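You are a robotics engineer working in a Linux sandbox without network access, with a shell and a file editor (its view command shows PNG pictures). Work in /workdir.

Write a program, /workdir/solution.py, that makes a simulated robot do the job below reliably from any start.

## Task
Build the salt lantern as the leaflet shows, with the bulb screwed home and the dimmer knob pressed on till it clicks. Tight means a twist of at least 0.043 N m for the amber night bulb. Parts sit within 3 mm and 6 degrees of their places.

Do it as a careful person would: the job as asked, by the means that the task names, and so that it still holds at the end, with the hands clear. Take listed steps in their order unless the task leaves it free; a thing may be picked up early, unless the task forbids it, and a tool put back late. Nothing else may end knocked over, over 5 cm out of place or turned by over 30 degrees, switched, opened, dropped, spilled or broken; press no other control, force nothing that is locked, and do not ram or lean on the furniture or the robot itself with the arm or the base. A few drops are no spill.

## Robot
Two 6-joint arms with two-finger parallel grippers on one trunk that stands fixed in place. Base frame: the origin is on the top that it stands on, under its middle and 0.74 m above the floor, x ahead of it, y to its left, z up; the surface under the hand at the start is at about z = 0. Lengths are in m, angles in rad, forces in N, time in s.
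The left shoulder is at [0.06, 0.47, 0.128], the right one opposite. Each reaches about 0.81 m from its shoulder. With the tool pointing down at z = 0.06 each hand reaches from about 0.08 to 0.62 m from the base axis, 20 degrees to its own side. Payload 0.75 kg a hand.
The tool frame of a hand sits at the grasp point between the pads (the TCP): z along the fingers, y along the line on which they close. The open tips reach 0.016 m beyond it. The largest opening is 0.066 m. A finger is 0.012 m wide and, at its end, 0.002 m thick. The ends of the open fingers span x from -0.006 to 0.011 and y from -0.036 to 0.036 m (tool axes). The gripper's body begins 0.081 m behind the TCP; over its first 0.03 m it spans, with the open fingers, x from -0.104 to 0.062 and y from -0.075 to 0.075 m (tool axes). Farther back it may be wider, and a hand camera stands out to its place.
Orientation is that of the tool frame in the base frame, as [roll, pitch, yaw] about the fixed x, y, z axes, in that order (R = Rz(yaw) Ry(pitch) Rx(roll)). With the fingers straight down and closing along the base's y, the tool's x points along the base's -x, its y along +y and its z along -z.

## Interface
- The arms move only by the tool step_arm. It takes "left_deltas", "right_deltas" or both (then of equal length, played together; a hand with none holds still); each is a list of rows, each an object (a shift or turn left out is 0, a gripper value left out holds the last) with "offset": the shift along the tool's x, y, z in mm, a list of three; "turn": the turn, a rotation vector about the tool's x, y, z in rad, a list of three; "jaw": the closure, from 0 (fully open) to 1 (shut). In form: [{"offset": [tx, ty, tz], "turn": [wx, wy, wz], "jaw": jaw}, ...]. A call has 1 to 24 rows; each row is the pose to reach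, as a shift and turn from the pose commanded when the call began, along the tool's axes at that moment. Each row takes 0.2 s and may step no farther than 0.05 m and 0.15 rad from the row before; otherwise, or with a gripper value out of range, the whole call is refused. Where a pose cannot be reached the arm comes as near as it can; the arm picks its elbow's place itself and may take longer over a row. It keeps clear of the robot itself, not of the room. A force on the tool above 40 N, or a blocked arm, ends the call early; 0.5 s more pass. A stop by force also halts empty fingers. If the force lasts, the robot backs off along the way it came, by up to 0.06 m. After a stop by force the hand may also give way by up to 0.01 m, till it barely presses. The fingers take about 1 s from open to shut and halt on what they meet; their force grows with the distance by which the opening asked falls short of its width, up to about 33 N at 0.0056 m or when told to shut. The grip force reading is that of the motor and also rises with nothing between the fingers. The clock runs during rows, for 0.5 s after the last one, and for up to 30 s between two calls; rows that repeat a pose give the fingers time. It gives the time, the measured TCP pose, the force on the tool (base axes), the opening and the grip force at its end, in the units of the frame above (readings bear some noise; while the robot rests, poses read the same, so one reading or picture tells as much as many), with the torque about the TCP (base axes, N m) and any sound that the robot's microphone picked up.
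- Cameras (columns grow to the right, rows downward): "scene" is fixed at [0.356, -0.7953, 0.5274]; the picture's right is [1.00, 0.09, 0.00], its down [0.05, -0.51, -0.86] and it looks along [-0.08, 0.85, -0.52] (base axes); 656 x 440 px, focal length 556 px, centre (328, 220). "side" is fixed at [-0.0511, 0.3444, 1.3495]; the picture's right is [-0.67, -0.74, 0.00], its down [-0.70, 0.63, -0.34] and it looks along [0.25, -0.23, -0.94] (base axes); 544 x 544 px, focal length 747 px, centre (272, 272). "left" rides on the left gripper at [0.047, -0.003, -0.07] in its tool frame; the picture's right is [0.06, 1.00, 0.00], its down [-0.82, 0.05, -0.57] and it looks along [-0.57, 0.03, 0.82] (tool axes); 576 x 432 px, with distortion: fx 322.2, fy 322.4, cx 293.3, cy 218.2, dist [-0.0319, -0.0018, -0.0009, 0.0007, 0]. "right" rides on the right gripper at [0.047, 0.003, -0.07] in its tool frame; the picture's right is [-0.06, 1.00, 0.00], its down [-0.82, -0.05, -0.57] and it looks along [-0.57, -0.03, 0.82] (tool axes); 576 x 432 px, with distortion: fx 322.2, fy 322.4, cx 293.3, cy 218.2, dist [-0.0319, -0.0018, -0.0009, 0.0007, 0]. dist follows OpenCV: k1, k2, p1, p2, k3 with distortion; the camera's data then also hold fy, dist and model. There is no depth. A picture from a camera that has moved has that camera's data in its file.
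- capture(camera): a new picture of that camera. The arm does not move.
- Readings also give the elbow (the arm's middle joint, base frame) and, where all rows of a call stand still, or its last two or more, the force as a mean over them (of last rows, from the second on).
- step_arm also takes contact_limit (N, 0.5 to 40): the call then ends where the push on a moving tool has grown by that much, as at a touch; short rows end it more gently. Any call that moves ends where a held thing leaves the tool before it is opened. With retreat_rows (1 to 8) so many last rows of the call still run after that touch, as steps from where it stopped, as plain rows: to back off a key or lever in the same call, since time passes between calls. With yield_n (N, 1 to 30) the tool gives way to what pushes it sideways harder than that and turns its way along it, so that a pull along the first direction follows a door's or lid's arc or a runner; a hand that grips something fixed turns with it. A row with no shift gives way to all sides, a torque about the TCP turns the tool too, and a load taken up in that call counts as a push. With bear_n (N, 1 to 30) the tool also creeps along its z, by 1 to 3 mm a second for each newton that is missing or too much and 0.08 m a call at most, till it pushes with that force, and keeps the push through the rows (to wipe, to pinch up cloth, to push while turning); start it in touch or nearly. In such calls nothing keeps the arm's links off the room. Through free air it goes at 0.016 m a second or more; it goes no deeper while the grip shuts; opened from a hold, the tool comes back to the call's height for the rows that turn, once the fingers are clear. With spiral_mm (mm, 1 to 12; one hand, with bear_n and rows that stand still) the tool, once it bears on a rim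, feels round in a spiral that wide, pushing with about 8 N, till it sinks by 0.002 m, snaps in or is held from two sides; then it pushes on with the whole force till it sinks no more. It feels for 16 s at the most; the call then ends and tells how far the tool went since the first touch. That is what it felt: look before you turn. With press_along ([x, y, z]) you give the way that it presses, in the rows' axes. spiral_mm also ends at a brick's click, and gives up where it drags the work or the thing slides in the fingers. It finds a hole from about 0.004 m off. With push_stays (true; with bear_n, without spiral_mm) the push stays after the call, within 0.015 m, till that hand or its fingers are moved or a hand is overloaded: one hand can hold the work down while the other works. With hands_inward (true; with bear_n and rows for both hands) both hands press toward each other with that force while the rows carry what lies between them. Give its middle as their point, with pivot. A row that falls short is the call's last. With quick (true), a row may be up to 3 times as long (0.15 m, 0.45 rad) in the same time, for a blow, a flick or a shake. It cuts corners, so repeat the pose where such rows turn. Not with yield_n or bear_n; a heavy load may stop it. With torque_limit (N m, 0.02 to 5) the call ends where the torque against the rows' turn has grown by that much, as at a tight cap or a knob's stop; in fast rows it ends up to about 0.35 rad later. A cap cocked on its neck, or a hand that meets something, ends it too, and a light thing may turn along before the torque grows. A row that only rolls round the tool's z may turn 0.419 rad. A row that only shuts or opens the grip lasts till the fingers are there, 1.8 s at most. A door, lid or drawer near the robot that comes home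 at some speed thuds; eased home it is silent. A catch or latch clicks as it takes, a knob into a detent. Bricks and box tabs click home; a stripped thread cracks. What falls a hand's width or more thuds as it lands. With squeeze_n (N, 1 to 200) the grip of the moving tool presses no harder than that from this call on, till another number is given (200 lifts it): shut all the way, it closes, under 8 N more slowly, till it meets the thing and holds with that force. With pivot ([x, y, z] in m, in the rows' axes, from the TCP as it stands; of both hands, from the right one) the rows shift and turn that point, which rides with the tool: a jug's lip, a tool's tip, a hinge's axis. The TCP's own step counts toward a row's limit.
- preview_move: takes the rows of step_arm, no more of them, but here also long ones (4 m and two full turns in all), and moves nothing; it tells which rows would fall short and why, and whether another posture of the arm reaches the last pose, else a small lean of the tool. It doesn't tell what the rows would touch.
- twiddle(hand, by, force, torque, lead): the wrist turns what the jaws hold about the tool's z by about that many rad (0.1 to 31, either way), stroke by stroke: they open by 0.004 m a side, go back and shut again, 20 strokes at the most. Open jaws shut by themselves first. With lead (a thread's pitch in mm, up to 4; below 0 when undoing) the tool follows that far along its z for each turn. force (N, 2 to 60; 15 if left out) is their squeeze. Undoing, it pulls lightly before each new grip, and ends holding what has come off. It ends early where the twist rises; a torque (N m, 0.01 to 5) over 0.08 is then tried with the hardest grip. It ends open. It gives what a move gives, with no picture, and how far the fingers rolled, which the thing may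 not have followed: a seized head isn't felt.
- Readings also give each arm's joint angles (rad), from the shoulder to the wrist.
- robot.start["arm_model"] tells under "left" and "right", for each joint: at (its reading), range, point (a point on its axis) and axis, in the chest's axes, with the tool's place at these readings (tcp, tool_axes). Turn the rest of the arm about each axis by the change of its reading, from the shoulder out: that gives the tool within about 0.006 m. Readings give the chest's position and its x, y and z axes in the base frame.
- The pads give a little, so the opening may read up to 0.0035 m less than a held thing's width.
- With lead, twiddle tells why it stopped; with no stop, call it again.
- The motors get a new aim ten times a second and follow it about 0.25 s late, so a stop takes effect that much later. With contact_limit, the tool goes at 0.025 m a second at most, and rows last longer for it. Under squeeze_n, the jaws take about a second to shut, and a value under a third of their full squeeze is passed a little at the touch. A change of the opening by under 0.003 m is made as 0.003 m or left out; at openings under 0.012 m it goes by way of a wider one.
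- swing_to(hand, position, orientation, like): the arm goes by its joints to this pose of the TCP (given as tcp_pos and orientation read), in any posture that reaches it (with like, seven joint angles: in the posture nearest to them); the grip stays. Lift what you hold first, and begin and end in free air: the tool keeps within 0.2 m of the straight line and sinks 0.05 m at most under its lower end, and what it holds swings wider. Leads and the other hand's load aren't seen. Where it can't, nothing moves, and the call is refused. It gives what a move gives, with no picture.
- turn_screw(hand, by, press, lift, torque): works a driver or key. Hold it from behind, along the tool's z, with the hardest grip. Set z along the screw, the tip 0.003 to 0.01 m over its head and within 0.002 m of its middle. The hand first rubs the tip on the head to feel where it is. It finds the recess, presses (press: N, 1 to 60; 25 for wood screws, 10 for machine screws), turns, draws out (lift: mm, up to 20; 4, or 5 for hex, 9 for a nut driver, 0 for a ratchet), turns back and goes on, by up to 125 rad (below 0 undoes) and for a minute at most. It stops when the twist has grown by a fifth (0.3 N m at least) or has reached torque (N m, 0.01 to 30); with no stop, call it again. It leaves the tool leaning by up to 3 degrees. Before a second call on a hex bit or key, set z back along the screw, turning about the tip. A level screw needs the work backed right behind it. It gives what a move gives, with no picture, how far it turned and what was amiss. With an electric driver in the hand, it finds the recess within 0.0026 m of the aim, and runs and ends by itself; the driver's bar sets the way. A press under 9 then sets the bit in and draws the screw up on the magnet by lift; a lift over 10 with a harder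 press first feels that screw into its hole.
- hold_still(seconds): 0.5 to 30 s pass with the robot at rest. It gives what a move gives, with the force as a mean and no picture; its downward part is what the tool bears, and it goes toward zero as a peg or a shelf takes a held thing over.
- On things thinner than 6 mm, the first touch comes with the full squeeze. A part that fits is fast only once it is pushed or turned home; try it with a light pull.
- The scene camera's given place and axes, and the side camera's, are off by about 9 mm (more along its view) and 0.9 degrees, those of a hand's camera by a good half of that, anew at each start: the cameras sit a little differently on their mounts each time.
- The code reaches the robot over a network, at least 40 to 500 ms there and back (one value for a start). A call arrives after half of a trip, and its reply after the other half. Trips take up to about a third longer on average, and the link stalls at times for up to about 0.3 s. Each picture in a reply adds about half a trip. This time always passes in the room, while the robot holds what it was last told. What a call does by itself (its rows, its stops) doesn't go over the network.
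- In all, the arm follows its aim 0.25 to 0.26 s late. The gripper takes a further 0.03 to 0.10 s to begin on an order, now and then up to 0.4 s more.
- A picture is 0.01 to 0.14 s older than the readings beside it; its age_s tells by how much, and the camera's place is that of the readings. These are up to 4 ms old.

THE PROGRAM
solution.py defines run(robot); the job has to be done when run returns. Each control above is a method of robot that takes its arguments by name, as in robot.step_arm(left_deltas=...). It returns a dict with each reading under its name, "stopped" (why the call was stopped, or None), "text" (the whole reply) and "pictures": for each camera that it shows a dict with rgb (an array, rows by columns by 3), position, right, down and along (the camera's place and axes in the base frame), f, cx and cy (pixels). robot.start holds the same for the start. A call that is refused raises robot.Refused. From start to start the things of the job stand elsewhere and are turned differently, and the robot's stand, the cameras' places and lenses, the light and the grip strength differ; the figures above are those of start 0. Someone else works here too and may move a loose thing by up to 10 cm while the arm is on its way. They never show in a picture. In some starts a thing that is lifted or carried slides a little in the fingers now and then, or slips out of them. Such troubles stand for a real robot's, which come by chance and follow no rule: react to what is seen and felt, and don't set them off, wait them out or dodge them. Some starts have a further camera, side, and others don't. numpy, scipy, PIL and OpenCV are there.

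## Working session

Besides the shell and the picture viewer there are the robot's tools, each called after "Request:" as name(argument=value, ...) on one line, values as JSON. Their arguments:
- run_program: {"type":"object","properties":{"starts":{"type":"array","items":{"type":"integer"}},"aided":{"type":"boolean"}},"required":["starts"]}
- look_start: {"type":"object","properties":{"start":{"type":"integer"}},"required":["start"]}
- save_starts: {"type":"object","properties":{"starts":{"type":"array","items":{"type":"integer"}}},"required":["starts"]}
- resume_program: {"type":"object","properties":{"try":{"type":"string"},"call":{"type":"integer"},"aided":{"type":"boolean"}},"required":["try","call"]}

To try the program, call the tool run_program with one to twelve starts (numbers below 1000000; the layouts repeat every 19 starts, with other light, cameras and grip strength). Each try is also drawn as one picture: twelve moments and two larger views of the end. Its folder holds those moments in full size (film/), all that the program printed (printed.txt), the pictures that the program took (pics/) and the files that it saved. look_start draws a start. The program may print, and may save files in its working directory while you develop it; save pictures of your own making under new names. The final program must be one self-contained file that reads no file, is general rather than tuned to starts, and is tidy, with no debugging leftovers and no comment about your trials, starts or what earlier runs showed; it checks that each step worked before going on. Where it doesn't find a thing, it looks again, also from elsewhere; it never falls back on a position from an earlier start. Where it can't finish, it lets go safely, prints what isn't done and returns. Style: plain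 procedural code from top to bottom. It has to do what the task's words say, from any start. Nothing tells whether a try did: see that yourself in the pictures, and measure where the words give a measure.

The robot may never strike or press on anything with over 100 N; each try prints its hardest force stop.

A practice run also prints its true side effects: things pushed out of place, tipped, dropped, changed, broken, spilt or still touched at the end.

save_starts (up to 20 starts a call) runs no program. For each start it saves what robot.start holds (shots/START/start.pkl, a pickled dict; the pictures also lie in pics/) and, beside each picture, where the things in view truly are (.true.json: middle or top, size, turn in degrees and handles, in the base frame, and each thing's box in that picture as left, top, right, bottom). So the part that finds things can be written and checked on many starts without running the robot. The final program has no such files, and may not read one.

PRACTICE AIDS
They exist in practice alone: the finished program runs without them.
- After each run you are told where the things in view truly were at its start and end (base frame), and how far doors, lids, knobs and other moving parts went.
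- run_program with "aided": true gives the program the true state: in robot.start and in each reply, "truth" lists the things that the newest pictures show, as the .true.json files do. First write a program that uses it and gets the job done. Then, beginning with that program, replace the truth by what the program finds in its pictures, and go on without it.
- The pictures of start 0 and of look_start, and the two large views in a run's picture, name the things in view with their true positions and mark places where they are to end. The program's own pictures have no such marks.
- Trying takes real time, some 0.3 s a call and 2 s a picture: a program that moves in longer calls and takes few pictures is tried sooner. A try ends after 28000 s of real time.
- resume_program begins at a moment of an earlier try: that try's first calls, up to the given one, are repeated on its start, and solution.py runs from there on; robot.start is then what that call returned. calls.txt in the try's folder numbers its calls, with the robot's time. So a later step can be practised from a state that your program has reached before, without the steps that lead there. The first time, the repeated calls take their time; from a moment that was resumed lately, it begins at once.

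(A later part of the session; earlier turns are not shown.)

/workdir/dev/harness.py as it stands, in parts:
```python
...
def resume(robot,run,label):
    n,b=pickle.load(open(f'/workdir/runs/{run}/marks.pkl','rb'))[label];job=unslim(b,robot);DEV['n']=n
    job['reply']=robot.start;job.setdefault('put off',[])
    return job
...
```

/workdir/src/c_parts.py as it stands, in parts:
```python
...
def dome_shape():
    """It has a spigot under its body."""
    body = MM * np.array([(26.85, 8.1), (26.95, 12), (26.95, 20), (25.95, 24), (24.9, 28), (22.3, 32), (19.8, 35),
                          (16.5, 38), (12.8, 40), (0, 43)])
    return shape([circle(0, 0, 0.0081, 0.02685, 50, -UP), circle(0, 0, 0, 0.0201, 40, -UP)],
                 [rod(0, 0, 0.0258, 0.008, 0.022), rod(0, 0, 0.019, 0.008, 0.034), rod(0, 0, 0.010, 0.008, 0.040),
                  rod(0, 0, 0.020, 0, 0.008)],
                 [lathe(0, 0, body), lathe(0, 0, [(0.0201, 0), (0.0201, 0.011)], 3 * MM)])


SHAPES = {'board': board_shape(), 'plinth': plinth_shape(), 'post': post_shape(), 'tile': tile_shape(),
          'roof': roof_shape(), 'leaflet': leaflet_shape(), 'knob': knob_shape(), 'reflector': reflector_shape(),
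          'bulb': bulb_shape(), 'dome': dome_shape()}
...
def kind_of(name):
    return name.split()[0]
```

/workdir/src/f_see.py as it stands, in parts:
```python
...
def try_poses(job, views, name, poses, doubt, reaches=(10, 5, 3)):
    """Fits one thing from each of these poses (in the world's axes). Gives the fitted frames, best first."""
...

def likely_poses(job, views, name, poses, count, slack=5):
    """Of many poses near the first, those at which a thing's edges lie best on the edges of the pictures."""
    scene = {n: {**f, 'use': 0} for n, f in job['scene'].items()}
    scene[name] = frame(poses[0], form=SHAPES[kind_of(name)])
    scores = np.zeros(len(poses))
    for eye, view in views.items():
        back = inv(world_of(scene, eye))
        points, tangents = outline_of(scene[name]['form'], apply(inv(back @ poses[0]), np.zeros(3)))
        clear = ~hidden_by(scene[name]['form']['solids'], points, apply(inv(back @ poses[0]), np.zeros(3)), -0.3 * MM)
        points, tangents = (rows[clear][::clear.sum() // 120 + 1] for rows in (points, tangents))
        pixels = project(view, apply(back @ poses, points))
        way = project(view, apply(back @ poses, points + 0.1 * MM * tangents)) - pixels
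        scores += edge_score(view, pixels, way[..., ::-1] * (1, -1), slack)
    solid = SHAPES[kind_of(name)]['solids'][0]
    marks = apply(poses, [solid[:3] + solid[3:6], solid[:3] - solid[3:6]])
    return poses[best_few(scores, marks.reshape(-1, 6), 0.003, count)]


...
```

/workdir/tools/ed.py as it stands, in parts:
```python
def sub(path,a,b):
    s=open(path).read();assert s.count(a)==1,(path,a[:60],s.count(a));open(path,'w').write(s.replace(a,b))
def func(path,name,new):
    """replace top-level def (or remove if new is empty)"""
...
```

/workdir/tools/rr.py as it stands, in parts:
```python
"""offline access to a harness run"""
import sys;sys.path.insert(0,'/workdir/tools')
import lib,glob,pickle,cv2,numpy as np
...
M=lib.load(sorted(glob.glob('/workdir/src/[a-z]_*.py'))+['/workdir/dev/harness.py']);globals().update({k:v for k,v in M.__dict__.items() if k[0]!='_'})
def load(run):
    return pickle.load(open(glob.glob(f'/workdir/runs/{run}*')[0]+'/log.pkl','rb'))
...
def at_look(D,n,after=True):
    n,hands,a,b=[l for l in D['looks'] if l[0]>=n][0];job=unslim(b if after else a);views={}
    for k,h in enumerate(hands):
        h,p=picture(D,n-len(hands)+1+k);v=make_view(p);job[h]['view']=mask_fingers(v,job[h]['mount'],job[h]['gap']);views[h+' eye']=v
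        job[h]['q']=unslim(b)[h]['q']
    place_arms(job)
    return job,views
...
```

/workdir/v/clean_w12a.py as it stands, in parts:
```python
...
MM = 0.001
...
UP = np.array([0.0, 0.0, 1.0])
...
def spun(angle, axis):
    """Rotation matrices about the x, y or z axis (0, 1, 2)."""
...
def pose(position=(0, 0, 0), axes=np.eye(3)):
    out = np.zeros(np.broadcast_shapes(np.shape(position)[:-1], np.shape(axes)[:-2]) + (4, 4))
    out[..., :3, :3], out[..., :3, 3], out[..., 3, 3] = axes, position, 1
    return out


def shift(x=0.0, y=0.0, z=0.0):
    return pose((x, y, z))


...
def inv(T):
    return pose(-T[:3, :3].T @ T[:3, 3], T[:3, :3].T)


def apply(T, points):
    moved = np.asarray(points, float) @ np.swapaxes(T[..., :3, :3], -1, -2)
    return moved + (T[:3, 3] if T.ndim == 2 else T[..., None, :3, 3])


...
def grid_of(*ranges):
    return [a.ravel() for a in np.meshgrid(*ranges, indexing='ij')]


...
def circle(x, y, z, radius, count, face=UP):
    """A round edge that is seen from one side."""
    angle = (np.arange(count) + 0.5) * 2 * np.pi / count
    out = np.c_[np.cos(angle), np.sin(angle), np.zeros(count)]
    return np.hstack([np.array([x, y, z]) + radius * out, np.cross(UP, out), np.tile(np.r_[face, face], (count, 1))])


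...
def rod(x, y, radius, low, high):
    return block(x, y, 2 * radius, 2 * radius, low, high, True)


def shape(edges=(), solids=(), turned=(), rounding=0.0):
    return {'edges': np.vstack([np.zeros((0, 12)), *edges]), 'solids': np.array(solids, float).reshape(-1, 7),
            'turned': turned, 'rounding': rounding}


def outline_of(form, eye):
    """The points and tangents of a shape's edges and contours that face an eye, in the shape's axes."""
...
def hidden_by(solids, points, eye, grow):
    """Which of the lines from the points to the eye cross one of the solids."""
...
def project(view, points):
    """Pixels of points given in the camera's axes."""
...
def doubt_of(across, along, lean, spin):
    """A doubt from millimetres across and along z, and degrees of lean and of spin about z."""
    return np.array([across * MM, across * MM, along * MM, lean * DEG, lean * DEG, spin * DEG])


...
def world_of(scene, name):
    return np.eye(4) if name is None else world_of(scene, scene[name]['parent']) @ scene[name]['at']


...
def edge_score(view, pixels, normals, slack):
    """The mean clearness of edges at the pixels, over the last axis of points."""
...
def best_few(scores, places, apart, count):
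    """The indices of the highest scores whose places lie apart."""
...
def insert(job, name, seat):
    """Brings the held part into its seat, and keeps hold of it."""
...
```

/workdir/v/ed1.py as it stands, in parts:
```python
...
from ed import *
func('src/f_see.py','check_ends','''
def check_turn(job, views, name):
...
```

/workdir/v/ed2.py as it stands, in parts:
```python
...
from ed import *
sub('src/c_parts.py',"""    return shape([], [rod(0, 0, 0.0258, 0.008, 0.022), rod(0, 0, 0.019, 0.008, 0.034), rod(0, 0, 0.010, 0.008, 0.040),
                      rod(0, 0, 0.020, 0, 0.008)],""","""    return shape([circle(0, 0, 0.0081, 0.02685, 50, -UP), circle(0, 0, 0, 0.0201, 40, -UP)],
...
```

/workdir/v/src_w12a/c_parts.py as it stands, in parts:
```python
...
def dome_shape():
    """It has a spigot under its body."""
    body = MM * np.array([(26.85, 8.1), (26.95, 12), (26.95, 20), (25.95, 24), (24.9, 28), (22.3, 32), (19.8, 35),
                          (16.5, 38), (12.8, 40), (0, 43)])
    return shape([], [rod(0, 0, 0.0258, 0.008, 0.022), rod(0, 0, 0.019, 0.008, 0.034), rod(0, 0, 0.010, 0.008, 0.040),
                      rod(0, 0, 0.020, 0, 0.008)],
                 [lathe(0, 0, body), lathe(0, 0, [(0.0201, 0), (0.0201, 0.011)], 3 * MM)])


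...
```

View /workdir/v/a.png

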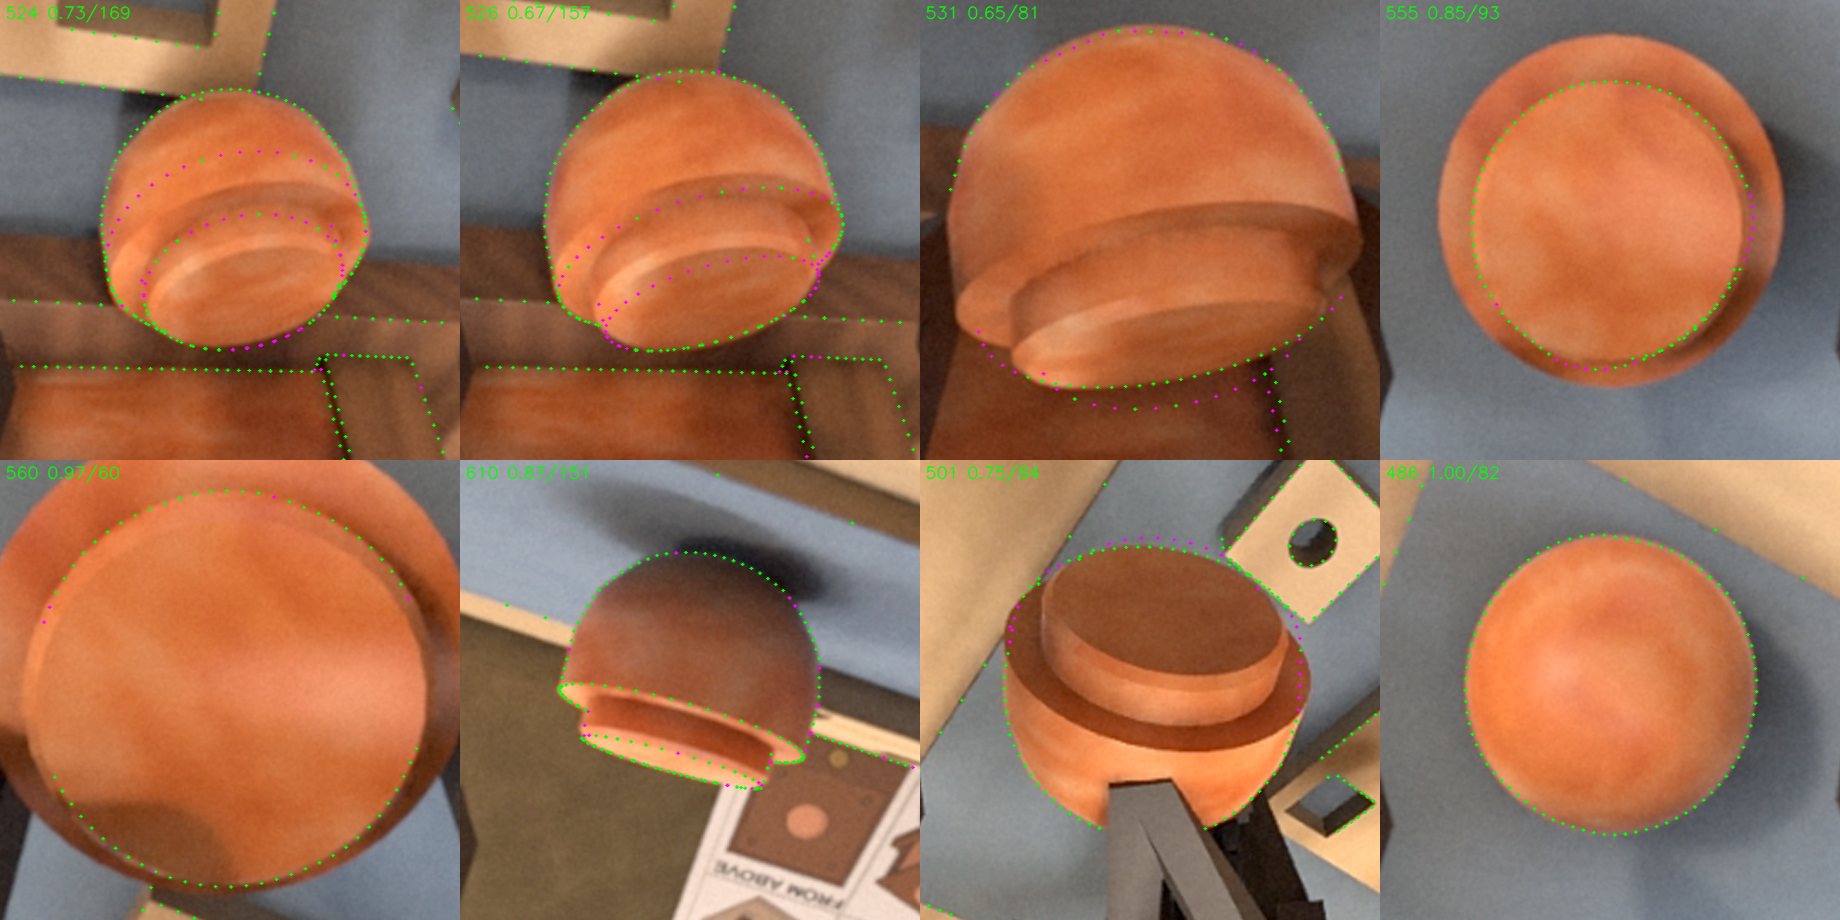

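```bash
cd /workdir && cp v/src_w12a/c_parts.py v/c_old.py && cat > v/ed3.py <<'EOF'
import sys;sys.path.insert(0,'tools')
from ed import *
sub('src/c_parts.py',"""    return shape([circle(0, 0, 0.0081, 0.02685, 50, -UP), circle(0, 0, 0, 0.0201, 40, -UP)],
                 [rod(0, 0, 0.0258, 0.008, 0.022), rod(0, 0, 0.019, 0.008, 0.034), rod(0, 0, 0.010, 0.008, 0.040),
                  rod(0, 0, 0.020, 0, 0.008)],""","""    return shape([], [rod(0, 0, 0.0258, 0.008, 0.022), rod(0, 0, 0.019, 0.008, 0.034), rod(0, 0, 0.010, 0.008, 0.040),
                      rod(0, 0, 0.020, 0, 0.008)],""")
func('src/f_see.py','likely_poses','''
def edge_scores(job, views, name, poses):
    """For many poses near the first, how well a thing's edges lie on the edges of the pictures."""
    form, scores = SHAPES[kind_of(name)], np.zeros(len(poses))
    for eye, view in views.items():
        back = inv(world_of(job['scene'], eye))
        place = apply(inv(back @ poses[0]), np.zeros(3))
        points, tangents = outline_of(form, place)
        clear = ~hidden_by(form['solids'], points, place, -0.3 * MM)
        points, tangents = (rows[clear][::clear.sum() // 120 + 1] for rows in (points, tangents))
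        pixels = project(view, apply(back @ poses, points))
        way = project(view, apply(back @ poses, points + 0.1 * MM * tangents)) - pixels
        scores += edge_score(view, pixels, way[..., ::-1] * (1, -1), 5)
    return scores


def likely_poses(job, views, name, poses, count):
    solid = SHAPES[kind_of(name)]['solids'][0]
    marks = apply(poses, [solid[:3] + solid[3:6], solid[:3] - solid[3:6]])
    return poses[best_few(edge_scores(job, views, name, poses), marks.reshape(-1, 6), 0.003, count)]
''')
EOF
python3 v/ed3.py; grep -n "likely_poses(" src/*.py | cut -c1-170; cat > tools/t_dome.py <<'EOF'
import sys;sys.path.insert(0,'/workdir/tools')
from rr import *
import time
if sys.argv[1]=='rich':
    f=M.SHAPES['dome'];f['edges']=np.vstack([circle(0, 0, 0.0081, 0.02685, 40, -UP), circle(0, 0, 0, 0.0193, 30, -UP)])
k=np.arange(150)
ATT=shift(z=0.016)@pose(axes=spun(2.4*k,2)@spun(np.arccos(1-k/74.5),1))@shift(z=-0.016)
SH=pose(np.column_stack(grid_of(*[np.array([0,-2,2,-4,4,-6.5,6.5,-9,9])*MM]*3)))
tilt=lambda T:np.degrees(np.arccos(np.clip(T[2,2],-1,1)))
for run in sys.argv[2:]:
    D=load(run);mk=pickle.load(open(f'/workdir/runs/{run}/marks.pkl','rb'))
    n0=min(n for k,(n,b) in mk.items() if k=='roof in')+6
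    for l in D['looks']:
        if l[0]<n0: continue
        job,views=at_look(D,l[0]);t=time.time();name='dome'
        if 'dome' not in job['scene'] or job['scene']['dome']['count']<40: continue
        tr=[t_ for c in D['calls'] if l[0]-1<=c[0]<=l[0] for t_ in c[3].get('truth',[]) if 'dome' in t_['name']]
        at=world_of(job['scene'],name);par=world_of(job['scene'],job['scene'][name]['parent'])
        same=try_poses(job,views,name,[at],doubt_of(2,3,2,0),(10,6,3))[0]
        if same['support']>0.85: continue
        poses=SH@(at@ATT)[:,None];sc=np.array([edge_scores(job,views,name,p) for p in poses])
        top=np.argsort(-sc.max(1))[:12]
        others=try_poses(job,views,name,poses[top,sc.argmax(1)[top]],doubt_of(3,3,8,0),(6,4,3));other=max(others,key=lambda f:f['count']*(f['support']-0.6))
        print(run[-3:],l[0],len(views),job['scene'][name]['parent'][:5],'true',tr[0]['tilt'] if tr else None,f"| same {tilt(par@same['at']):.0f} {same['support']:.2f}/{same['count']} | other {tilt(par@other['at']):.0f} {other['support']:.2f}/{other['count']}",round(time.time()-t,1))
EOF
(python3 tools/t_dome.py plain 040_start219 > v/o1.txt & python3 tools/t_dome.py plain 040_start215 > v/o2.txt & python3 tools/t_dome.py rich 040_start219 > v/o3.txt & python3 tools/t_dome.py rich 040_start215 > v/o4.txt; wait); echo plain; cat v/o1.txt v/o2.txt; echo rich; cat v/o3.txt v/o4.txt
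```

```text
src/f_see.py:180:def likely_poses(job, views, name, poses, count):
src/f_see.py:201:        found = try_poses(job, views, name, [poses[0], *likely_poses(job, views, name, poses, 6)], doubt, reaches)[0]
src/i_handle.py:20:    poses = likely_poses(job, views, name, pose(middle) @ flat(x, y, z, yaw) @ pose(-middle) @ at, 5)
plain
219 524 1 board true 163 | same 13 0.72/82 | other 163 0.96/84 3.3
219 526 1 board true 163 | same 13 0.65/81 | other 163 0.95/84 3.3
219 531 1 right true 163 | same 16 0.55/62 | other 163 0.92/66 3.3
219 538 2 right true 149 | same 22 0.56/134 | other 149 0.87/105 6.3
219 542 2 right true 173 | same 1 0.41/158 | other 174 0.86/124 6.3
219 546 1 right true 171 | same 4 0.55/88 | other 172 0.90/67 3.2
219 553 1 board true 180 | same 1 0.12/80 | other 30 1.00/81 3.4
219 555 1 board true 180 | same 1 0.68/79 | other 178 0.96/142 3.4
219 567 2 right true 173 | same 31 0.59/138 | other 175 0.89/168 6.7
219 572 2 right true 139 | same 20 0.61/140 | other 140 0.85/175 6.5
219 577 2 right true 116 | same 13 0.64/159 | other 113 0.84/165 5.1
219 580 1 right true 116 | same 41 0.73/71 | other 35 0.81/70 2.5
219 584 1 board true 116 | same 45 0.57/75 | other 115 0.93/72 1.8
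219 586 1 board true 116 | same 44 0.59/74 | other 116 0.92/72 1.5
219 592 1 right true 133 | same 33 0.78/73 | other 129 0.78/96 1.5
219 596 1 board true 133 | same 35 0.61/80 | other 132 0.90/73 1.5
219 598 1 board true 133 | same 36 0.61/74 | other 133 0.90/72 1.6
219 603 1 right true 169 | same 86 0.82/73 | other 172 0.87/97 1.6
219 610 1 board true 172 | same 86 0.50/76 | other 171 0.91/80 1.5
219 612 1 board true 172 | same 86 0.51/78 | other 172 0.90/80 1.4
219 615 1 board true 172 | same 83 0.65/95 | other 30 1.00/84 1.5
219 619 1 board true 172 | same 88 0.49/77 | other 171 0.90/80 1.5
219 621 1 board true 172 | same 88 0.54/78 | other 176 0.84/96 1.5
219 624 1 board true 172 | same 84 0.65/94 | other 35 1.00/89 1.5
219 628 1 board true 172 | same 86 0.52/81 | other 169 0.91/87 1.5
219 630 1 board true 172 | same 85 0.64/78 | other 171 0.93/85 1.5
215 509 1 left true 91 | same 104 0.70/90 | other 94 0.88/68 3.3
215 514 1 left true 33 | same 44 0.69/100 | other 94 0.86/58 3.4
215 536 2 right true 22 | same 3 0.73/130 | other 20 0.95/112 6.5
215 540 2 right true 22 | same 1 0.76/134 | other 23 0.90/108 6.3
215 544 2 right true 23 | same 5 0.75/132 | other 24 0.90/115 6.4
215 547 2 right true 24 | same 1 0.76/131 | other 24 0.90/102 6.4
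215 550 2 right true 24 | same 4 0.79/133 | other 24 0.91/116 6.4
215 561 1 board true 115 | same 93 0.83/72 | other 116 0.99/102 3.2
215 563 1 board true 115 | same 96 0.81/75 | other 116 0.98/106 3.3
rich
219 524 1 board true 163 | same 13 0.72/82 | other 163 0.93/142 3.1
219 526 1 board true 163 | same 13 0.65/81 | other 94 0.76/93 3.4
219 531 1 right true 163 | same 16 0.55/62 | other 166 0.65/113 3.3
219 538 2 right true 149 | same 22 0.56/134 | other 144 0.66/177 6.2
219 542 2 right true 173 | same 1 0.41/158 | other 26 0.59/147 6.4
219 546 1 right true 171 | same 4 0.55/88 | other 175 0.71/114 3.3
219 553 1 board true 180 | same 1 0.12/80 | other 30 1.00/81 3.2
219 555 1 board true 180 | same 1 0.68/79 | other 31 1.00/80 3.2
219 567 2 right true 173 | same 31 0.59/138 | other 173 0.84/216 6.7
219 572 2 right true 139 | same 20 0.61/140 | other 139 0.85/228 6.6
219 577 2 right true 116 | same 13 0.64/159 | other 116 0.78/230 5.0
219 580 1 right true 116 | same 41 0.73/71 | other 35 0.81/70 2.4
219 584 1 board true 116 | same 45 0.57/75 | other 105 0.77/93 1.7
219 586 1 board true 116 | same 44 0.59/74 | other 105 0.76/93 1.5
219 592 1 right true 133 | same 33 0.78/73 | other 16 0.83/59 1.5
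219 596 1 board true 133 | same 35 0.61/80 | other 110 0.82/90 1.5
219 598 1 board true 133 | same 36 0.61/74 | other 110 0.79/91 1.5
219 603 1 right true 169 | same 86 0.82/73 | other 86 0.81/73 1.5
219 610 1 board true 172 | same 86 0.50/76 | other 171 0.89/138 1.5
219 612 1 board true 172 | same 86 0.51/78 | other 170 0.66/98 1.5
219 615 1 board true 172 | same 83 0.65/95 | other 30 1.00/84 1.5
219 619 1 board true 172 | same 88 0.49/77 | other 171 0.88/138 1.5
219 621 1 board true 172 | same 88 0.54/78 | other 176 0.84/96 1.5
219 624 1 board true 172 | same 84 0.65/94 | other 35 1.00/89 1.5
219 628 1 board true 172 | same 86 0.52/81 | other 116 0.82/87 1.4
219 630 1 board true 172 | same 85 0.64/78 | other 118 0.78/92 1.4
215 501 1 board true 90 | same 100 0.76/140 | other 90 0.89/133 3.1
215 503 1 board true 91 | same 94 0.74/138 | other 94 0.75/138 3.3
215 509 1 left true 91 | same 103 0.65/136 | other 10 0.89/62 3.3
215 514 1 left true 33 | same 42 0.63/136 | other 94 0.86/58 3.3
215 536 2 right true 22 | same 3 0.73/130 | other 20 0.93/122 6.4
215 540 2 right true 22 | same 1 0.76/134 | other 20 0.92/115 6.5
215 544 2 right true 23 | same 5 0.75/132 | other 24 0.91/115 6.6
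215 547 2 right true 24 | same 1 0.76/131 | other 24 0.91/99 6.4
215 550 2 right true 24 | same 4 0.79/133 | other 23 0.89/140 6.4
215 561 1 board true 115 | same 92 0.61/130 | other 21 0.86/79 3.0
215 563 1 board true 115 | same 96 0.69/134 | other 114 0.94/163 2.3
215 574 1 left true 42 | same 42 0.85/142 | other 42 0.85/142 2.5
```

```bash
cd /workdir && cp v/clean_w12a.py solution.py && ls src && wc -l src/*.py && diff -r src v/src_w12a | head -60
```

```text
a_math.py
b_edges.py
c_parts.py
d_arm.py
e_move.py
f_see.py
g_find.py
g_hunt.py
h_grip.py
i_handle.py
i_raise.py
j_steps.py
    92 src/a_math.py
   376 src/b_edges.py
   117 src/c_parts.py
   162 src/d_arm.py
   285 src/e_move.py
   380 src/f_see.py
   212 src/g_find.py
   147 src/g_hunt.py
   278 src/h_grip.py
   341 src/i_handle.py
   191 src/i_raise.py
   271 src/j_steps.py
  2852 total
diff -r src/c_parts.py v/src_w12a/c_parts.py
90,91c90
< TILE_SIDEWAYS = shift(z=TILE_HIGH / 2) @ turn(x=np.pi / 2) @ shift(z=-TILE_HIGH / 2)
< TILE_OVER = TILE_SIDEWAYS @ TILE_SIDEWAYS
---
> TILE_OVER = shift(z=TILE_HIGH) @ turn(x=np.pi)
diff -r src/e_move.py v/src_w12a/e_move.py
166c166
<     return shape(solids=[block(0.3, 1.13, 3, 1, 0, 2), block(0.3, -1.23, 3, 1, 0, 0.25)])
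---
>     return shape(solids=[block(0.3, 1.13, 3, 1, 0, 2), block(0.3, -1.18, 3, 1, 0, 0.25)])
diff -r src/f_see.py v/src_w12a/f_see.py
165,167c165,169
< def edge_scores(job, views, name, poses):
<     """For many poses near the first, how well a thing's edges lie on the edges of the pictures."""
<     form, scores = SHAPES[kind_of(name)], np.zeros(len(poses))
---
> def likely_poses(job, views, name, poses, count, slack=5):
>     """Of many poses near the first, those at which a thing's edges lie best on the edges of the pictures."""
>     scene = {n: {**f, 'use': 0} for n, f in job['scene'].items()}
>     scene[name] = frame(poses[0], form=SHAPES[kind_of(name)])
>     scores = np.zeros(len(poses))
169,172c171,173
<         back = inv(world_of(job['scene'], eye))
<         place = apply(inv(back @ poses[0]), np.zeros(3))
<         points, tangents = outline_of(form, place)
<         clear = ~hidden_by(form['solids'], points, place, -0.3 * MM)
---
>         back = inv(world_of(scene, eye))
>         points, tangents = outline_of(scene[name]['form'], apply(inv(back @ poses[0]), np.zeros(3)))
>         clear = ~hidden_by(scene[name]['form']['solids'], points, apply(inv(back @ poses[0]), np.zeros(3)), -0.3 * MM)
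176,180c177
<         scores += edge_score(view, pixels, way[..., ::-1] * (1, -1), 5)
<     return scores
< 
< 
< def likely_poses(job, views, name, poses, count):
---
>         scores += edge_score(view, pixels, way[..., ::-1] * (1, -1), slack)
183c180
<     return poses[best_few(edge_scores(job, views, name, poses), marks.reshape(-1, 6), 0.003, count)]
---
>     return poses[best_few(scores, marks.reshape(-1, 6), 0.003, count)]
194,195c191
<     widest = 44 if kind == 'tile' else 100
<     for enough, swings in ((0.8, (-24, 25, 1.2)), (0.55, (-widest, widest + 1, 2))):
---
>     for enough, swings in ((0.8, (-24, 25, 1.2)), (0.55, (-100, 101, 2))):
206,213c202,206
< def check_turn(job, views, name):
<     """The bulb's glass looks much the same from both ends, and so does a tile after a quarter turn. If the pictures
<     speak for that other turn, it is adopted."""
<     f, at = job['scene'][name], world_of(job['scene'], name)
<     other_turn, offsets = {'bulb': (END_FOR_END, ((0, 0), (0, -3), (0, 3))),
<                            'tile': (TILE_SIDEWAYS, ((0, 0), *5 * np.array(CORNERS)))}[kind_of(name)]
<     same, other = (try_poses(job, views, name, [each @ shift(0, y * MM, z * MM) for y, z in offsets], doubt_of(2, 3, 2, 0),
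<                              (10, 6, 3))[0] for each in (at, at @ other_turn))
---
> def check_ends(job, views):
>     """The bulb's glass looks much the same from both ends. If its cap tells otherwise, its pose is turned round."""
```

```bash
cd /workdir && cat src/f_see.py
```

```text
# ---------------------------------------------------------------- the hands' cameras

def finger_shape(side):
    """The edges of a finger that its own camera sees; y counts from the pad's face."""
    tip, near, far, inner, outer = MM * np.array([(7.42, 2.21, 16), (7.42, 0, 16), (-2.32, 0, 16), (-26.12, 6.61, -50),
                                                  (14.79, 17.69, -20)]) * (1, side, 1)
    face = unit((1, 0, -1))
    return shape([edge(tip, outer, face, face, 0.1 * MM), edge(near, far, face, face, 0.1 * MM)[6:36:3],
                  edge(far, inner, face, face, 0.1 * MM)])


def fit_mount(shots, given):
    """Finds the camera's place on the hand from the outlines of the fingers in (view, gap) shots."""
    scene = {'mount': frame(given, doubt_of(3, 5.5, 0.4, 0.4))}
    for k, (_, gap) in enumerate(shots):
        scene[f'eye {k}'] = frame(np.eye(4), parent='mount')
        for side in (-1, 1):
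            scene[f'finger {k} {side}'] = {**frame(shift(y=side * gap / 2), form=finger_shape(side)), 'only in': f'eye {k}'}
    views = {f'eye {k}': {**view, 'blind': np.zeros_like(view['blind'])} for k, (view, _) in enumerate(shots)}
    best = (0, given)
    offsets = np.column_stack(grid_of((0, -4, 4), (0, -4, 4), (0, -7, 7))) * MM
    for offset in offsets[np.argsort(np.linalg.norm(offsets, axis=1))]:
        scene['mount']['at'] = given @ pose(offset)
        fit(scene, views, (14, 6, 3))
        support = np.mean([f['support'] for f in scene.values() if f['form'] is not None])
        best = max(best, (support, scene['mount']['at']), key=lambda pair: pair[0])
        if support > 0.85:
            break
    return best


def mask_fingers(view, mount, gap):
    outline = MM * np.array([(-30.4, 7.8, -62), (-2.3, 0, 16), (7.4, 0, 16), (7.4, 2.2, 16), (14.8, 17.7, -20),
                             (17, 19, -21), (17, 75, -21)]) + (0, gap / 2, 0)
    mask = np.zeros_like(view['blind'])
    for side in (-1, 1):
        pixels = project(view, apply(inv(mount), outline * (1, side, 1)))
        beyond = view['centre'][0] + 900 * side
        pixels = np.vstack([pixels, (beyond, pixels[-1, 1]), (beyond, 900), (pixels[0, 0], 900)])
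        cv2.fillPoly(mask, [np.rint(pixels).astype(np.int32)], 1)
    view['blind'] = cv2.dilate(mask, np.ones((9, 9), np.uint8))
    return view


def take_view(job, hand):
    arm, reply = job[hand], listen(job, job['robot'].capture(camera=hand))
    arm['view'] = mask_fingers(make_view(reply['pictures'][hand]), arm['mount'], arm['gap'])
    return arm['view']


# ---------------------------------------------------------------- looking

def copy_of(scene):
    return {name: dict(f) for name, f in scene.items()}


def evidence(f):
    """How much speaks for a fitted frame: its edge points that found a step, less some of those that did not."""
    return f['count'] * (f['support'] - 0.35)


def locate_hand(job, hand, view):
    """Finds the hand's camera among the known things and corrects the fix by it."""
    age_fix(job, hand)
    place_arms(job)
    eye, doubt = hand + ' eye', tool_doubt(job, hand)
    base = copy_of(job['scene'])
    for name, f in base.items():
        if chain(base, name)[-1] in HANDS or not f.get('landmark'):
            f.update(use=0, doubt=np.zeros(6))
    base[hand]['doubt'] = np.maximum(2 * doubt, doubt_of(3, 3, 1, 1))
    span = int(2.5 * view['focal'][0] * (doubt[3:5].max() + doubt[:2].max() / 0.25))
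    best = None
    for wide in (False, True):
        guesses = [np.eye(4)]
        if wide or span > 8:
            guesses = camera_guesses(base, eye, view, int(np.clip(span, 18, 48)), np.clip(3 * doubt[5], 1.5 * DEG, 7 * DEG),
                                     0.007 * wide)
        for guess in guesses:
            scene = copy_of(base)
            scene[hand]['at'] = world_of(base, eye) @ guess @ inv(base[eye]['at'])
            fit(scene, {eye: view}, (12, 6, 3) if wide or span > 8 else (7, 3))
            if best is None or evidence(scene[eye]) > evidence(best[eye]):
                best = scene
            if best[eye]['support'] > 0.8:
                break
        if best[eye]['support'] > 0.72 or best[eye]['count'] < 40:
            break
    if best[eye]['support'] < 0.58 or best[eye]['count'] < 40:
        return False
    sighting = inv(best['board']['at']) @ best[hand]['at'], best[hand]['spread']
    if correct_fix(job, hand, *sighting):
        return True
    if best[eye]['support'] < 0.75 or best[eye]['count'] < 200:
        return False
    job['spread'][FIX_OF[hand], FIX_OF[hand]] += np.diag(0.3 * ARM_DOUBT) ** 2
    return correct_fix(job, hand, *sighting)


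def is_held(f):
    return f['parent'] in HANDS and f['form'] is not None


def slip_doubt(kind):
    """How far a held part may shift along and about the tool's axes. The dome can roll every way between the pads."""
    sizes = {'tile': (1.5, 0.1, 1.5, 0.2, 2, 0.2), 'dome': (1.5, 0.4, 1.5, 4, 5, 4)}.get(kind, (1.5, 0.4, 1.5, 0.8, 2, 0.8))
    return np.array(sizes) * (MM, MM, MM, DEG, DEG, DEG)


def slid(kind, gripped, at):
    """The nearest to this pose in the hand that a held part can reach by sliding and swinging along the pads."""
    is_free = slip_doubt(kind) > (MM, MM, MM, DEG, DEG, DEG)
    return pose(PAD) @ nudge(is_free * six_of(pose(-PAD) @ at @ inv(gripped) @ pose(PAD))) @ pose(-PAD) @ gripped


def unsunk(kind, at):
    """This pose of a part, raised if it would else reach into the table."""
    solids, slope = SHAPES[kind]['solids'], np.abs(at[2, :3])
    down = np.where(solids[:, 6] > 0, solids[:, 3] * np.hypot(*slope[:2]) + solids[:, 5] * slope[2], solids[:, 3:6] @ slope)
    return shift(z=max(0, (down - apply(at, solids[:, :3])[:, 2]).max())) @ at


def refit(job, views, reaches=(6, 3)):
    """Fits all things to these pictures. A thing that is in sight but not where it was is marked 'missing'.
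    A held thing may have slid along the pads; its 'carried' pose also takes up the error of the hand's own."""
    place_arms(job)
    scene = copy_of(job['scene'])
    for hand in HANDS:
        scene[hand]['doubt'] = tool_doubt(job, hand)
    for name, f in job['scene'].items():
        if is_held(f):
            pads, on_pads = f['parent'] + ' pads', pose(-PAD) @ f['gripped']
            guess = slid(kind_of(name), f['gripped'], f['at']) @ inv(on_pads)
            scene[pads] = {**frame(guess, slip_doubt(kind_of(name)), parent=f['parent']), 'at': f['at'] @ inv(on_pads)}
            scene[name].update(parent=pads, at=on_pads, doubt=np.zeros(6))
    fit(scene, views, reaches)
    for name, f in job['scene'].items():
        if f['use'] and f['form'] is not None:
            new = scene[name]
            f.update(count=new['count'], support=new['support'], spread=new['spread'])
            if new['count'] < 12:
                continue
            f['missing'] = new['support'] < 0.45
            if (f['doubt'].any() or is_held(f)) and not f['missing']:
                at = inv(world_of(scene, f['parent'])) @ world_of(scene, name)
                at = unsunk(kind_of(name), at) if name in PARTS and f['parent'] == 'board' else at
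                f.update(at=at, guess=at, carried=inv(world_of(job['scene'], f['parent'])) @ world_of(scene, name),
                         doubt=np.minimum(f['doubt'], np.maximum(2 * np.sqrt(np.diag(new['spread'])), f['least'])))


def try_poses(job, views, name, poses, doubt, reaches=(10, 5, 3)):
    """Fits one thing from each of these poses (in the world's axes). Gives the fitted frames, best first."""
    base = copy_of(job['scene'])
    for other, f in base.items():
        f.update(use=f['use'] * (name in chain(base, other)), doubt=np.zeros(6))
    parent = base[name]['parent'] if name in base else 'board'
    tries = []
    for at in poses:
        scene = {**copy_of(base), name: frame(inv(world_of(base, parent)) @ at, doubt, SHAPES[kind_of(name)], parent)}
        fit(scene, views, reaches)
        tries.append(scene[name])
    return sorted(tries, key=evidence, reverse=True)


def edge_scores(job, views, name, poses):
    """For many poses near the first, how well a thing's edges lie on the edges of the pictures."""
    form, scores = SHAPES[kind_of(name)], np.zeros(len(poses))
    for eye, view in views.items():
        back = inv(world_of(job['scene'], eye))
        place = apply(inv(back @ poses[0]), np.zeros(3))
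        points, tangents = outline_of(form, place)
        clear = ~hidden_by(form['solids'], points, place, -0.3 * MM)
        points, tangents = (rows[clear][::clear.sum() // 120 + 1] for rows in (points, tangents))
        pixels = project(view, apply(back @ poses, points))
        way = project(view, apply(back @ poses, points + 0.1 * MM * tangents)) - pixels
        scores += edge_score(view, pixels, way[..., ::-1] * (1, -1), 5)
    return scores


def likely_poses(job, views, name, poses, count):
    solid = SHAPES[kind_of(name)]['solids'][0]
    marks = apply(poses, [solid[:3] + solid[3:6], solid[:3] - solid[3:6]])
    return poses[best_few(edge_scores(job, views, name, poses), marks.reshape(-1, 6), 0.003, count)]


def follow_slip(job, views, name):
    """Finds a held thing anew if it has slid or swung between the pads."""
    f, kind = job['scene'][name], kind_of(name)
    place_arms(job)
    at, doubt, reaches = f['at'], doubt_of(2, 2, 1.5, 1.5), (6, 3)
    best = try_poses(job, views, name, [world_of(job['scene'], name)], doubt, reaches)[0]
    if kind == 'dome':
        doubt, reaches = doubt_of(2, 2, 5, 0), (10, 6, 3)
    widest = 44 if kind == 'tile' else 100
    for enough, swings in ((0.8, (-24, 25, 1.2)), (0.55, (-widest, widest + 1, 2))):
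        if best['support'] > enough or best['count'] < 12:
            break
        x, z, swing = grid_of(*[np.r_[0, np.arange(*span)] for span in ((-9, 10, 1.5), (-8, 22, 1.5), swings)])
        slips = pose(np.c_[x, 0 * x, z] * MM + PAD, spun(swing * DEG, 1)) @ pose(-PAD)
        poses = job['scene'][f['parent']]['at'] @ slips @ at
        found = try_poses(job, views, name, [poses[0], *likely_poses(job, views, name, poses, 6)], doubt, reaches)[0]
        if evidence(found) > evidence(best) + 5 and found['support'] > 0.55:
            best, f['at'] = found, slid(kind, f['gripped'], found['at'])


def check_turn(job, views, name):
    """The bulb's glass looks much the same from both ends, and so does a tile after a quarter turn. If the pictures
    speak for that other turn, it is adopted."""
    f, at = job['scene'][name], world_of(job['scene'], name)
    other_turn, offsets = {'bulb': (END_FOR_END, ((0, 0), (0, -3), (0, 3))),
                           'tile': (TILE_SIDEWAYS, ((0, 0), *5 * np.array(CORNERS)))}[kind_of(name)]
    same, other = (try_poses(job, views, name, [each @ shift(0, y * MM, z * MM) for y, z in offsets], doubt_of(2, 3, 2, 0),
                             (10, 6, 3))[0] for each in (at, at @ other_turn))
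    if other['support'] > max(0.75, same['support'] + 0.08) and evidence(other) > evidence(same) + 6:
        f.update({key: other['at'] for key in ('at', 'guess', 'gripped', 'carried')}, missing=False)
        raise Setback(f'the {kind_of(name)} is turned otherwise than it seemed')


def look(job, *hands):
    views = {hand + ' eye': take_view(job, hand) for hand in hands}
    for hand in hands:
        job[hand]['located'] = locate_hand(job, hand, views[hand + ' eye'])
    trusted = {hand + ' eye': views[hand + ' eye'] for hand in hands if job[hand]['located'] or hand == hands[0]}
    if held_part(job):
        follow_slip(job, trusted, held_part(job))
    refit(job, trusted)
    return views


def put(job, name, at, doubt, parent='board', least=None, landmark=False):
    """Enters a thing in the scene. Its doubt never sinks under the least, since it may shift between pictures."""
    job['scene'][name] = {**frame(at, doubt, SHAPES[kind_of(name)], parent), 'landmark': landmark, 'missing': False,
                          'least': np.zeros(6) + (doubt if least is None else least), 'count': 0, 'support': 0.0,
                          'carried': at, 'gripped': at}


def share_seen(job, hand, camera, spots):
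    """The share of the spots that this hand's camera would see from that pose."""
    view, scene = job[hand]['view'], job['scene']
    seen = apply(inv(camera), spots)
    keep = in_sight(view, project(view, seen), 15) & (seen[:, 2] > 0.03)
    for name, f in scene.items():
        if f['form'] is not None and not f.get('missing') and kind_of(chain(scene, name)[-1]) != hand:
            back = inv(world_of(scene, name))
            keep[keep] = ~hidden_by(f['form']['solids'], apply(back, spots[keep]), apply(back, camera[:3, 3]), -MM)
    return keep.mean()


def arm_solids(job, hand, q):
    """The solids that an arm would fill at these readings."""
    moved = {**job, 'scene': copy_of(job['scene']), hand: {**job[hand], 'q': q}}
    place_arms(moved)
    return obstacles(moved, None, [name for name in moved['scene'] if kind_of(name) != hand], 0.0)


def go_to_look(job, hand, spots, distances, heights, bearings=None, avoid=(), other_way=()):
    """Takes the hand to where its camera sees most of the spots. Distances, heights (angles above the level) and
    bearings (of the line of sight) are listed best first; avoid lists camera places that were tried before, and
    other_way the readings that the other arm is about to go through."""
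    spots = np.atleast_2d(spots)
    arm = job[hand]
    around = np.arange(-9, 9) * 20 * DEG
    far, high, bearing, roll = grid_of(distances, heights, around if bearings is None else bearings, around)
    cost = 0.25 * (np.argmax(far[:, None] == np.array(distances), 1) + np.argmax(high[:, None] == np.array(heights), 1))
    axes = spun(bearing, 2) @ spun(np.pi / 2 + high, 1) @ spun(roll, 2)
    cameras = pose(spots.mean(0) - far[:, None] * axes[:, :, 2], axes @ spun(-0.27, 0))
    q = joints_to(job, hand, cameras @ inv(arm['mount']))
    cost = cost + strain_of(q) + 0.12 * np.abs(q - arm['q']).sum(1)
    for place in avoid:
        cost += 3 * (np.linalg.norm(cameras[:, :3, 3] - place, axis=1) < 0.5 * far)
    solids = np.vstack([obstacles(job, hand), *[arm_solids(job, OTHER[hand], stop) for stop in other_way]])
    balls, good = np.vstack([hand_balls(arm['gap']), load_balls(job, hand)]), []
    for i in np.argsort(cost)[:1500]:
        if not np.isfinite(cost[i]) or (len(good) > 2 and cost[i] > sorted(good)[1][0]):
            break
        if clearances(job, hand, q[i], solids, balls)[0] > 0.02:
            good.append((cost[i] + 5 * (1 - share_seen(job, hand, cameras[i], spots)), i))
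    return any(travel(job, hand, q[i]) for _, i in sorted(good)[:3])


# ---------------------------------------------------------------- finding the board and the plinth

def top_marks(form, highest=1.0, most=150):
    rows = form['edges']
    rows = rows[(rows[:, 8] > 0.9) & (rows[:, 2] <= highest)]
    return rows[::len(rows) // most + 1]


def stock_board(job, at):
    job['fix'][48:] = at[0, 3], at[1, 3], yaw_of(at)
    job['scene']['sides']['at'] = shift(y=at[1, 3])
    put(job, 'board', at, 0.0, None, landmark=True)
    for k, place in enumerate(POSTS_AT):
        put(job, f'post {k}', shift(*place, MAT_TOP), doubt_of(1, 0, 0.15, 1.5), least=doubt_of(0.3, 0, 0.1, 0.5),
            landmark=True)
    for k, place in enumerate(TILES_AT):
        put(job, f'tile {k}', shift(*place, MAT_TOP), doubt_of(1, 0, 0.15, 0.7), least=doubt_of(0.3, 0, 0.1, 0.3),
            landmark=True)
    put(job, 'roof', shift(*ROOF_AT), doubt_of(1.5, 0, 0, 1), least=doubt_of(0.5, 0, 0, 0.3), landmark=True)


def find_board(job, hand, view):
    eye, tries = hand + ' eye', []
    camera = world_of(job['scene'], eye)
    for at in search(view, camera, top_marks(SHAPES['board'], most=400), 0.0, np.arange(-12, 13, 2) * DEG,
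                     (0.2, 0.48, -0.22, 0.28), 6, 5):
        trial = {**job, 'scene': copy_of(job['scene']), 'fix': job['fix'].copy()}
        del trial['scene']['unknown']
        stock_board(trial, at)
        scene = trial['scene']
        scene[hand]['doubt'] = doubt_of(15, 15, 4, 4)
        uses = {name: f['use'] for name, f in scene.items()}
        for reaches, low_only in (((14, 8), True), ((12, 6, 3), False)):
            for name, f in scene.items():
                f['use'] = uses[name] * (name == 'board' or not low_only)
            fit(scene, {eye: view}, reaches)
        tries.append(scene)
        if scene[eye]['support'] > 0.75 and scene[eye]['count'] > 300:
            break
    scene = max(tries, key=lambda s: evidence(s[eye]))
    if scene[eye]['support'] < 0.6 or scene[eye]['count'] < 200:
        return False
    del job['scene']['unknown']
    stock_board(job, scene['board']['at'])
    correct_fix(job, hand, inv(scene['board']['at']) @ scene[hand]['at'], scene[hand]['spread'])
    place_arms(job)
    return True


def find_plinth(job, hand, view):
    poses = search(view, world_of(job['scene'], hand + ' eye'), top_marks(SHAPES['plinth'], 0.01), MAT_TOP + PLINTH_HIGH,
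                   np.arange(0, 360, 3) * DEG, (0.12, 0.52, -0.25, 0.32), 6)
    views, doubt = {hand + ' eye': view}, doubt_of(6, 0, 0, 4)
    at = job['scene']['board']['at'] @ try_poses(job, views, 'plinth', poses, doubt)[0]['at']
    best, second = try_poses(job, views, 'plinth', [at @ turn(z=k * np.pi / 2) for k in range(4)], doubt, (4, 3))[:2]
    if best['support'] < 0.65 or best['count'] < 110 or evidence(best) < evidence(second) + 15:
        return False
    put(job, 'plinth', best['at'], doubt_of(1.2, 0, 0, 0.6), landmark=True)
    return True


def new_job(robot):
    job = {'robot': robot, 'dice': np.random.default_rng(0), 'fix': np.zeros(51), 'last seen': {}, 'built': {},
           'watched from': {}, 'looked from': [], 'failed grips': [], 'put off': [], 'meant for': 0,
           'clicked': False, 'tight': False, 'jammed': False,
           'spread': np.diag(np.r_[ARM_DOUBT, ARM_DOUBT, 0.1, 0.1, 0.2] ** 2),
           'scene': {'room': frame(np.eye(4), form=room_shape(), use=0),
                     'sides': frame(shift(y=-0.05), form=sides_shape(), use=0),
                     'unknown': frame(np.eye(4), use=0, form=shape(solids=[block(0.3, 0, 0.6, 1.0, 0, 0.14),
                                                                           block(0.72, 0, 0.4, 0.9, 0, 0.27)]))}}
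    for hand in HANDS:
        view = make_view(robot.start['pictures'][hand])
        mount = inv(read_tool(robot.start, hand)) @ view['given']
        job[hand] = {'located': False, 'given mount': mount, 'mount': mount, 'view': view}
    take_in(job, robot.start)
    for hand in HANDS:
        job[hand]['seen at'] = job[hand]['q']
        lose_aim(job, hand)
    return job


def park(job, hand):
    side = np.sign(SHOULDER[hand][1])
    goal = joints_of(hand, pose((0.32, 0.45 * side, 0.27), spun(170 * DEG, 1)))
    return np.abs(goal - job[hand]['q']).max() < 0.1 or travel(job, hand, goal)


def on_board(job, *points):
    return apply(job['scene']['board']['at'], np.array(points, float))


def calibrate_camera(job, hand):
    arm, shots = job[hand], []
    for gap in (0.024, WIDEST):
        set_jaw(job, hand, gap)
        shots.append((take_view(job, hand), arm['gap']))
    support, arm['mount'] = fit_mount(shots, arm['given mount'])
    mask_fingers(arm['view'], arm['mount'], arm['gap'])
    place_arms(job)
    return support > 0.75
```

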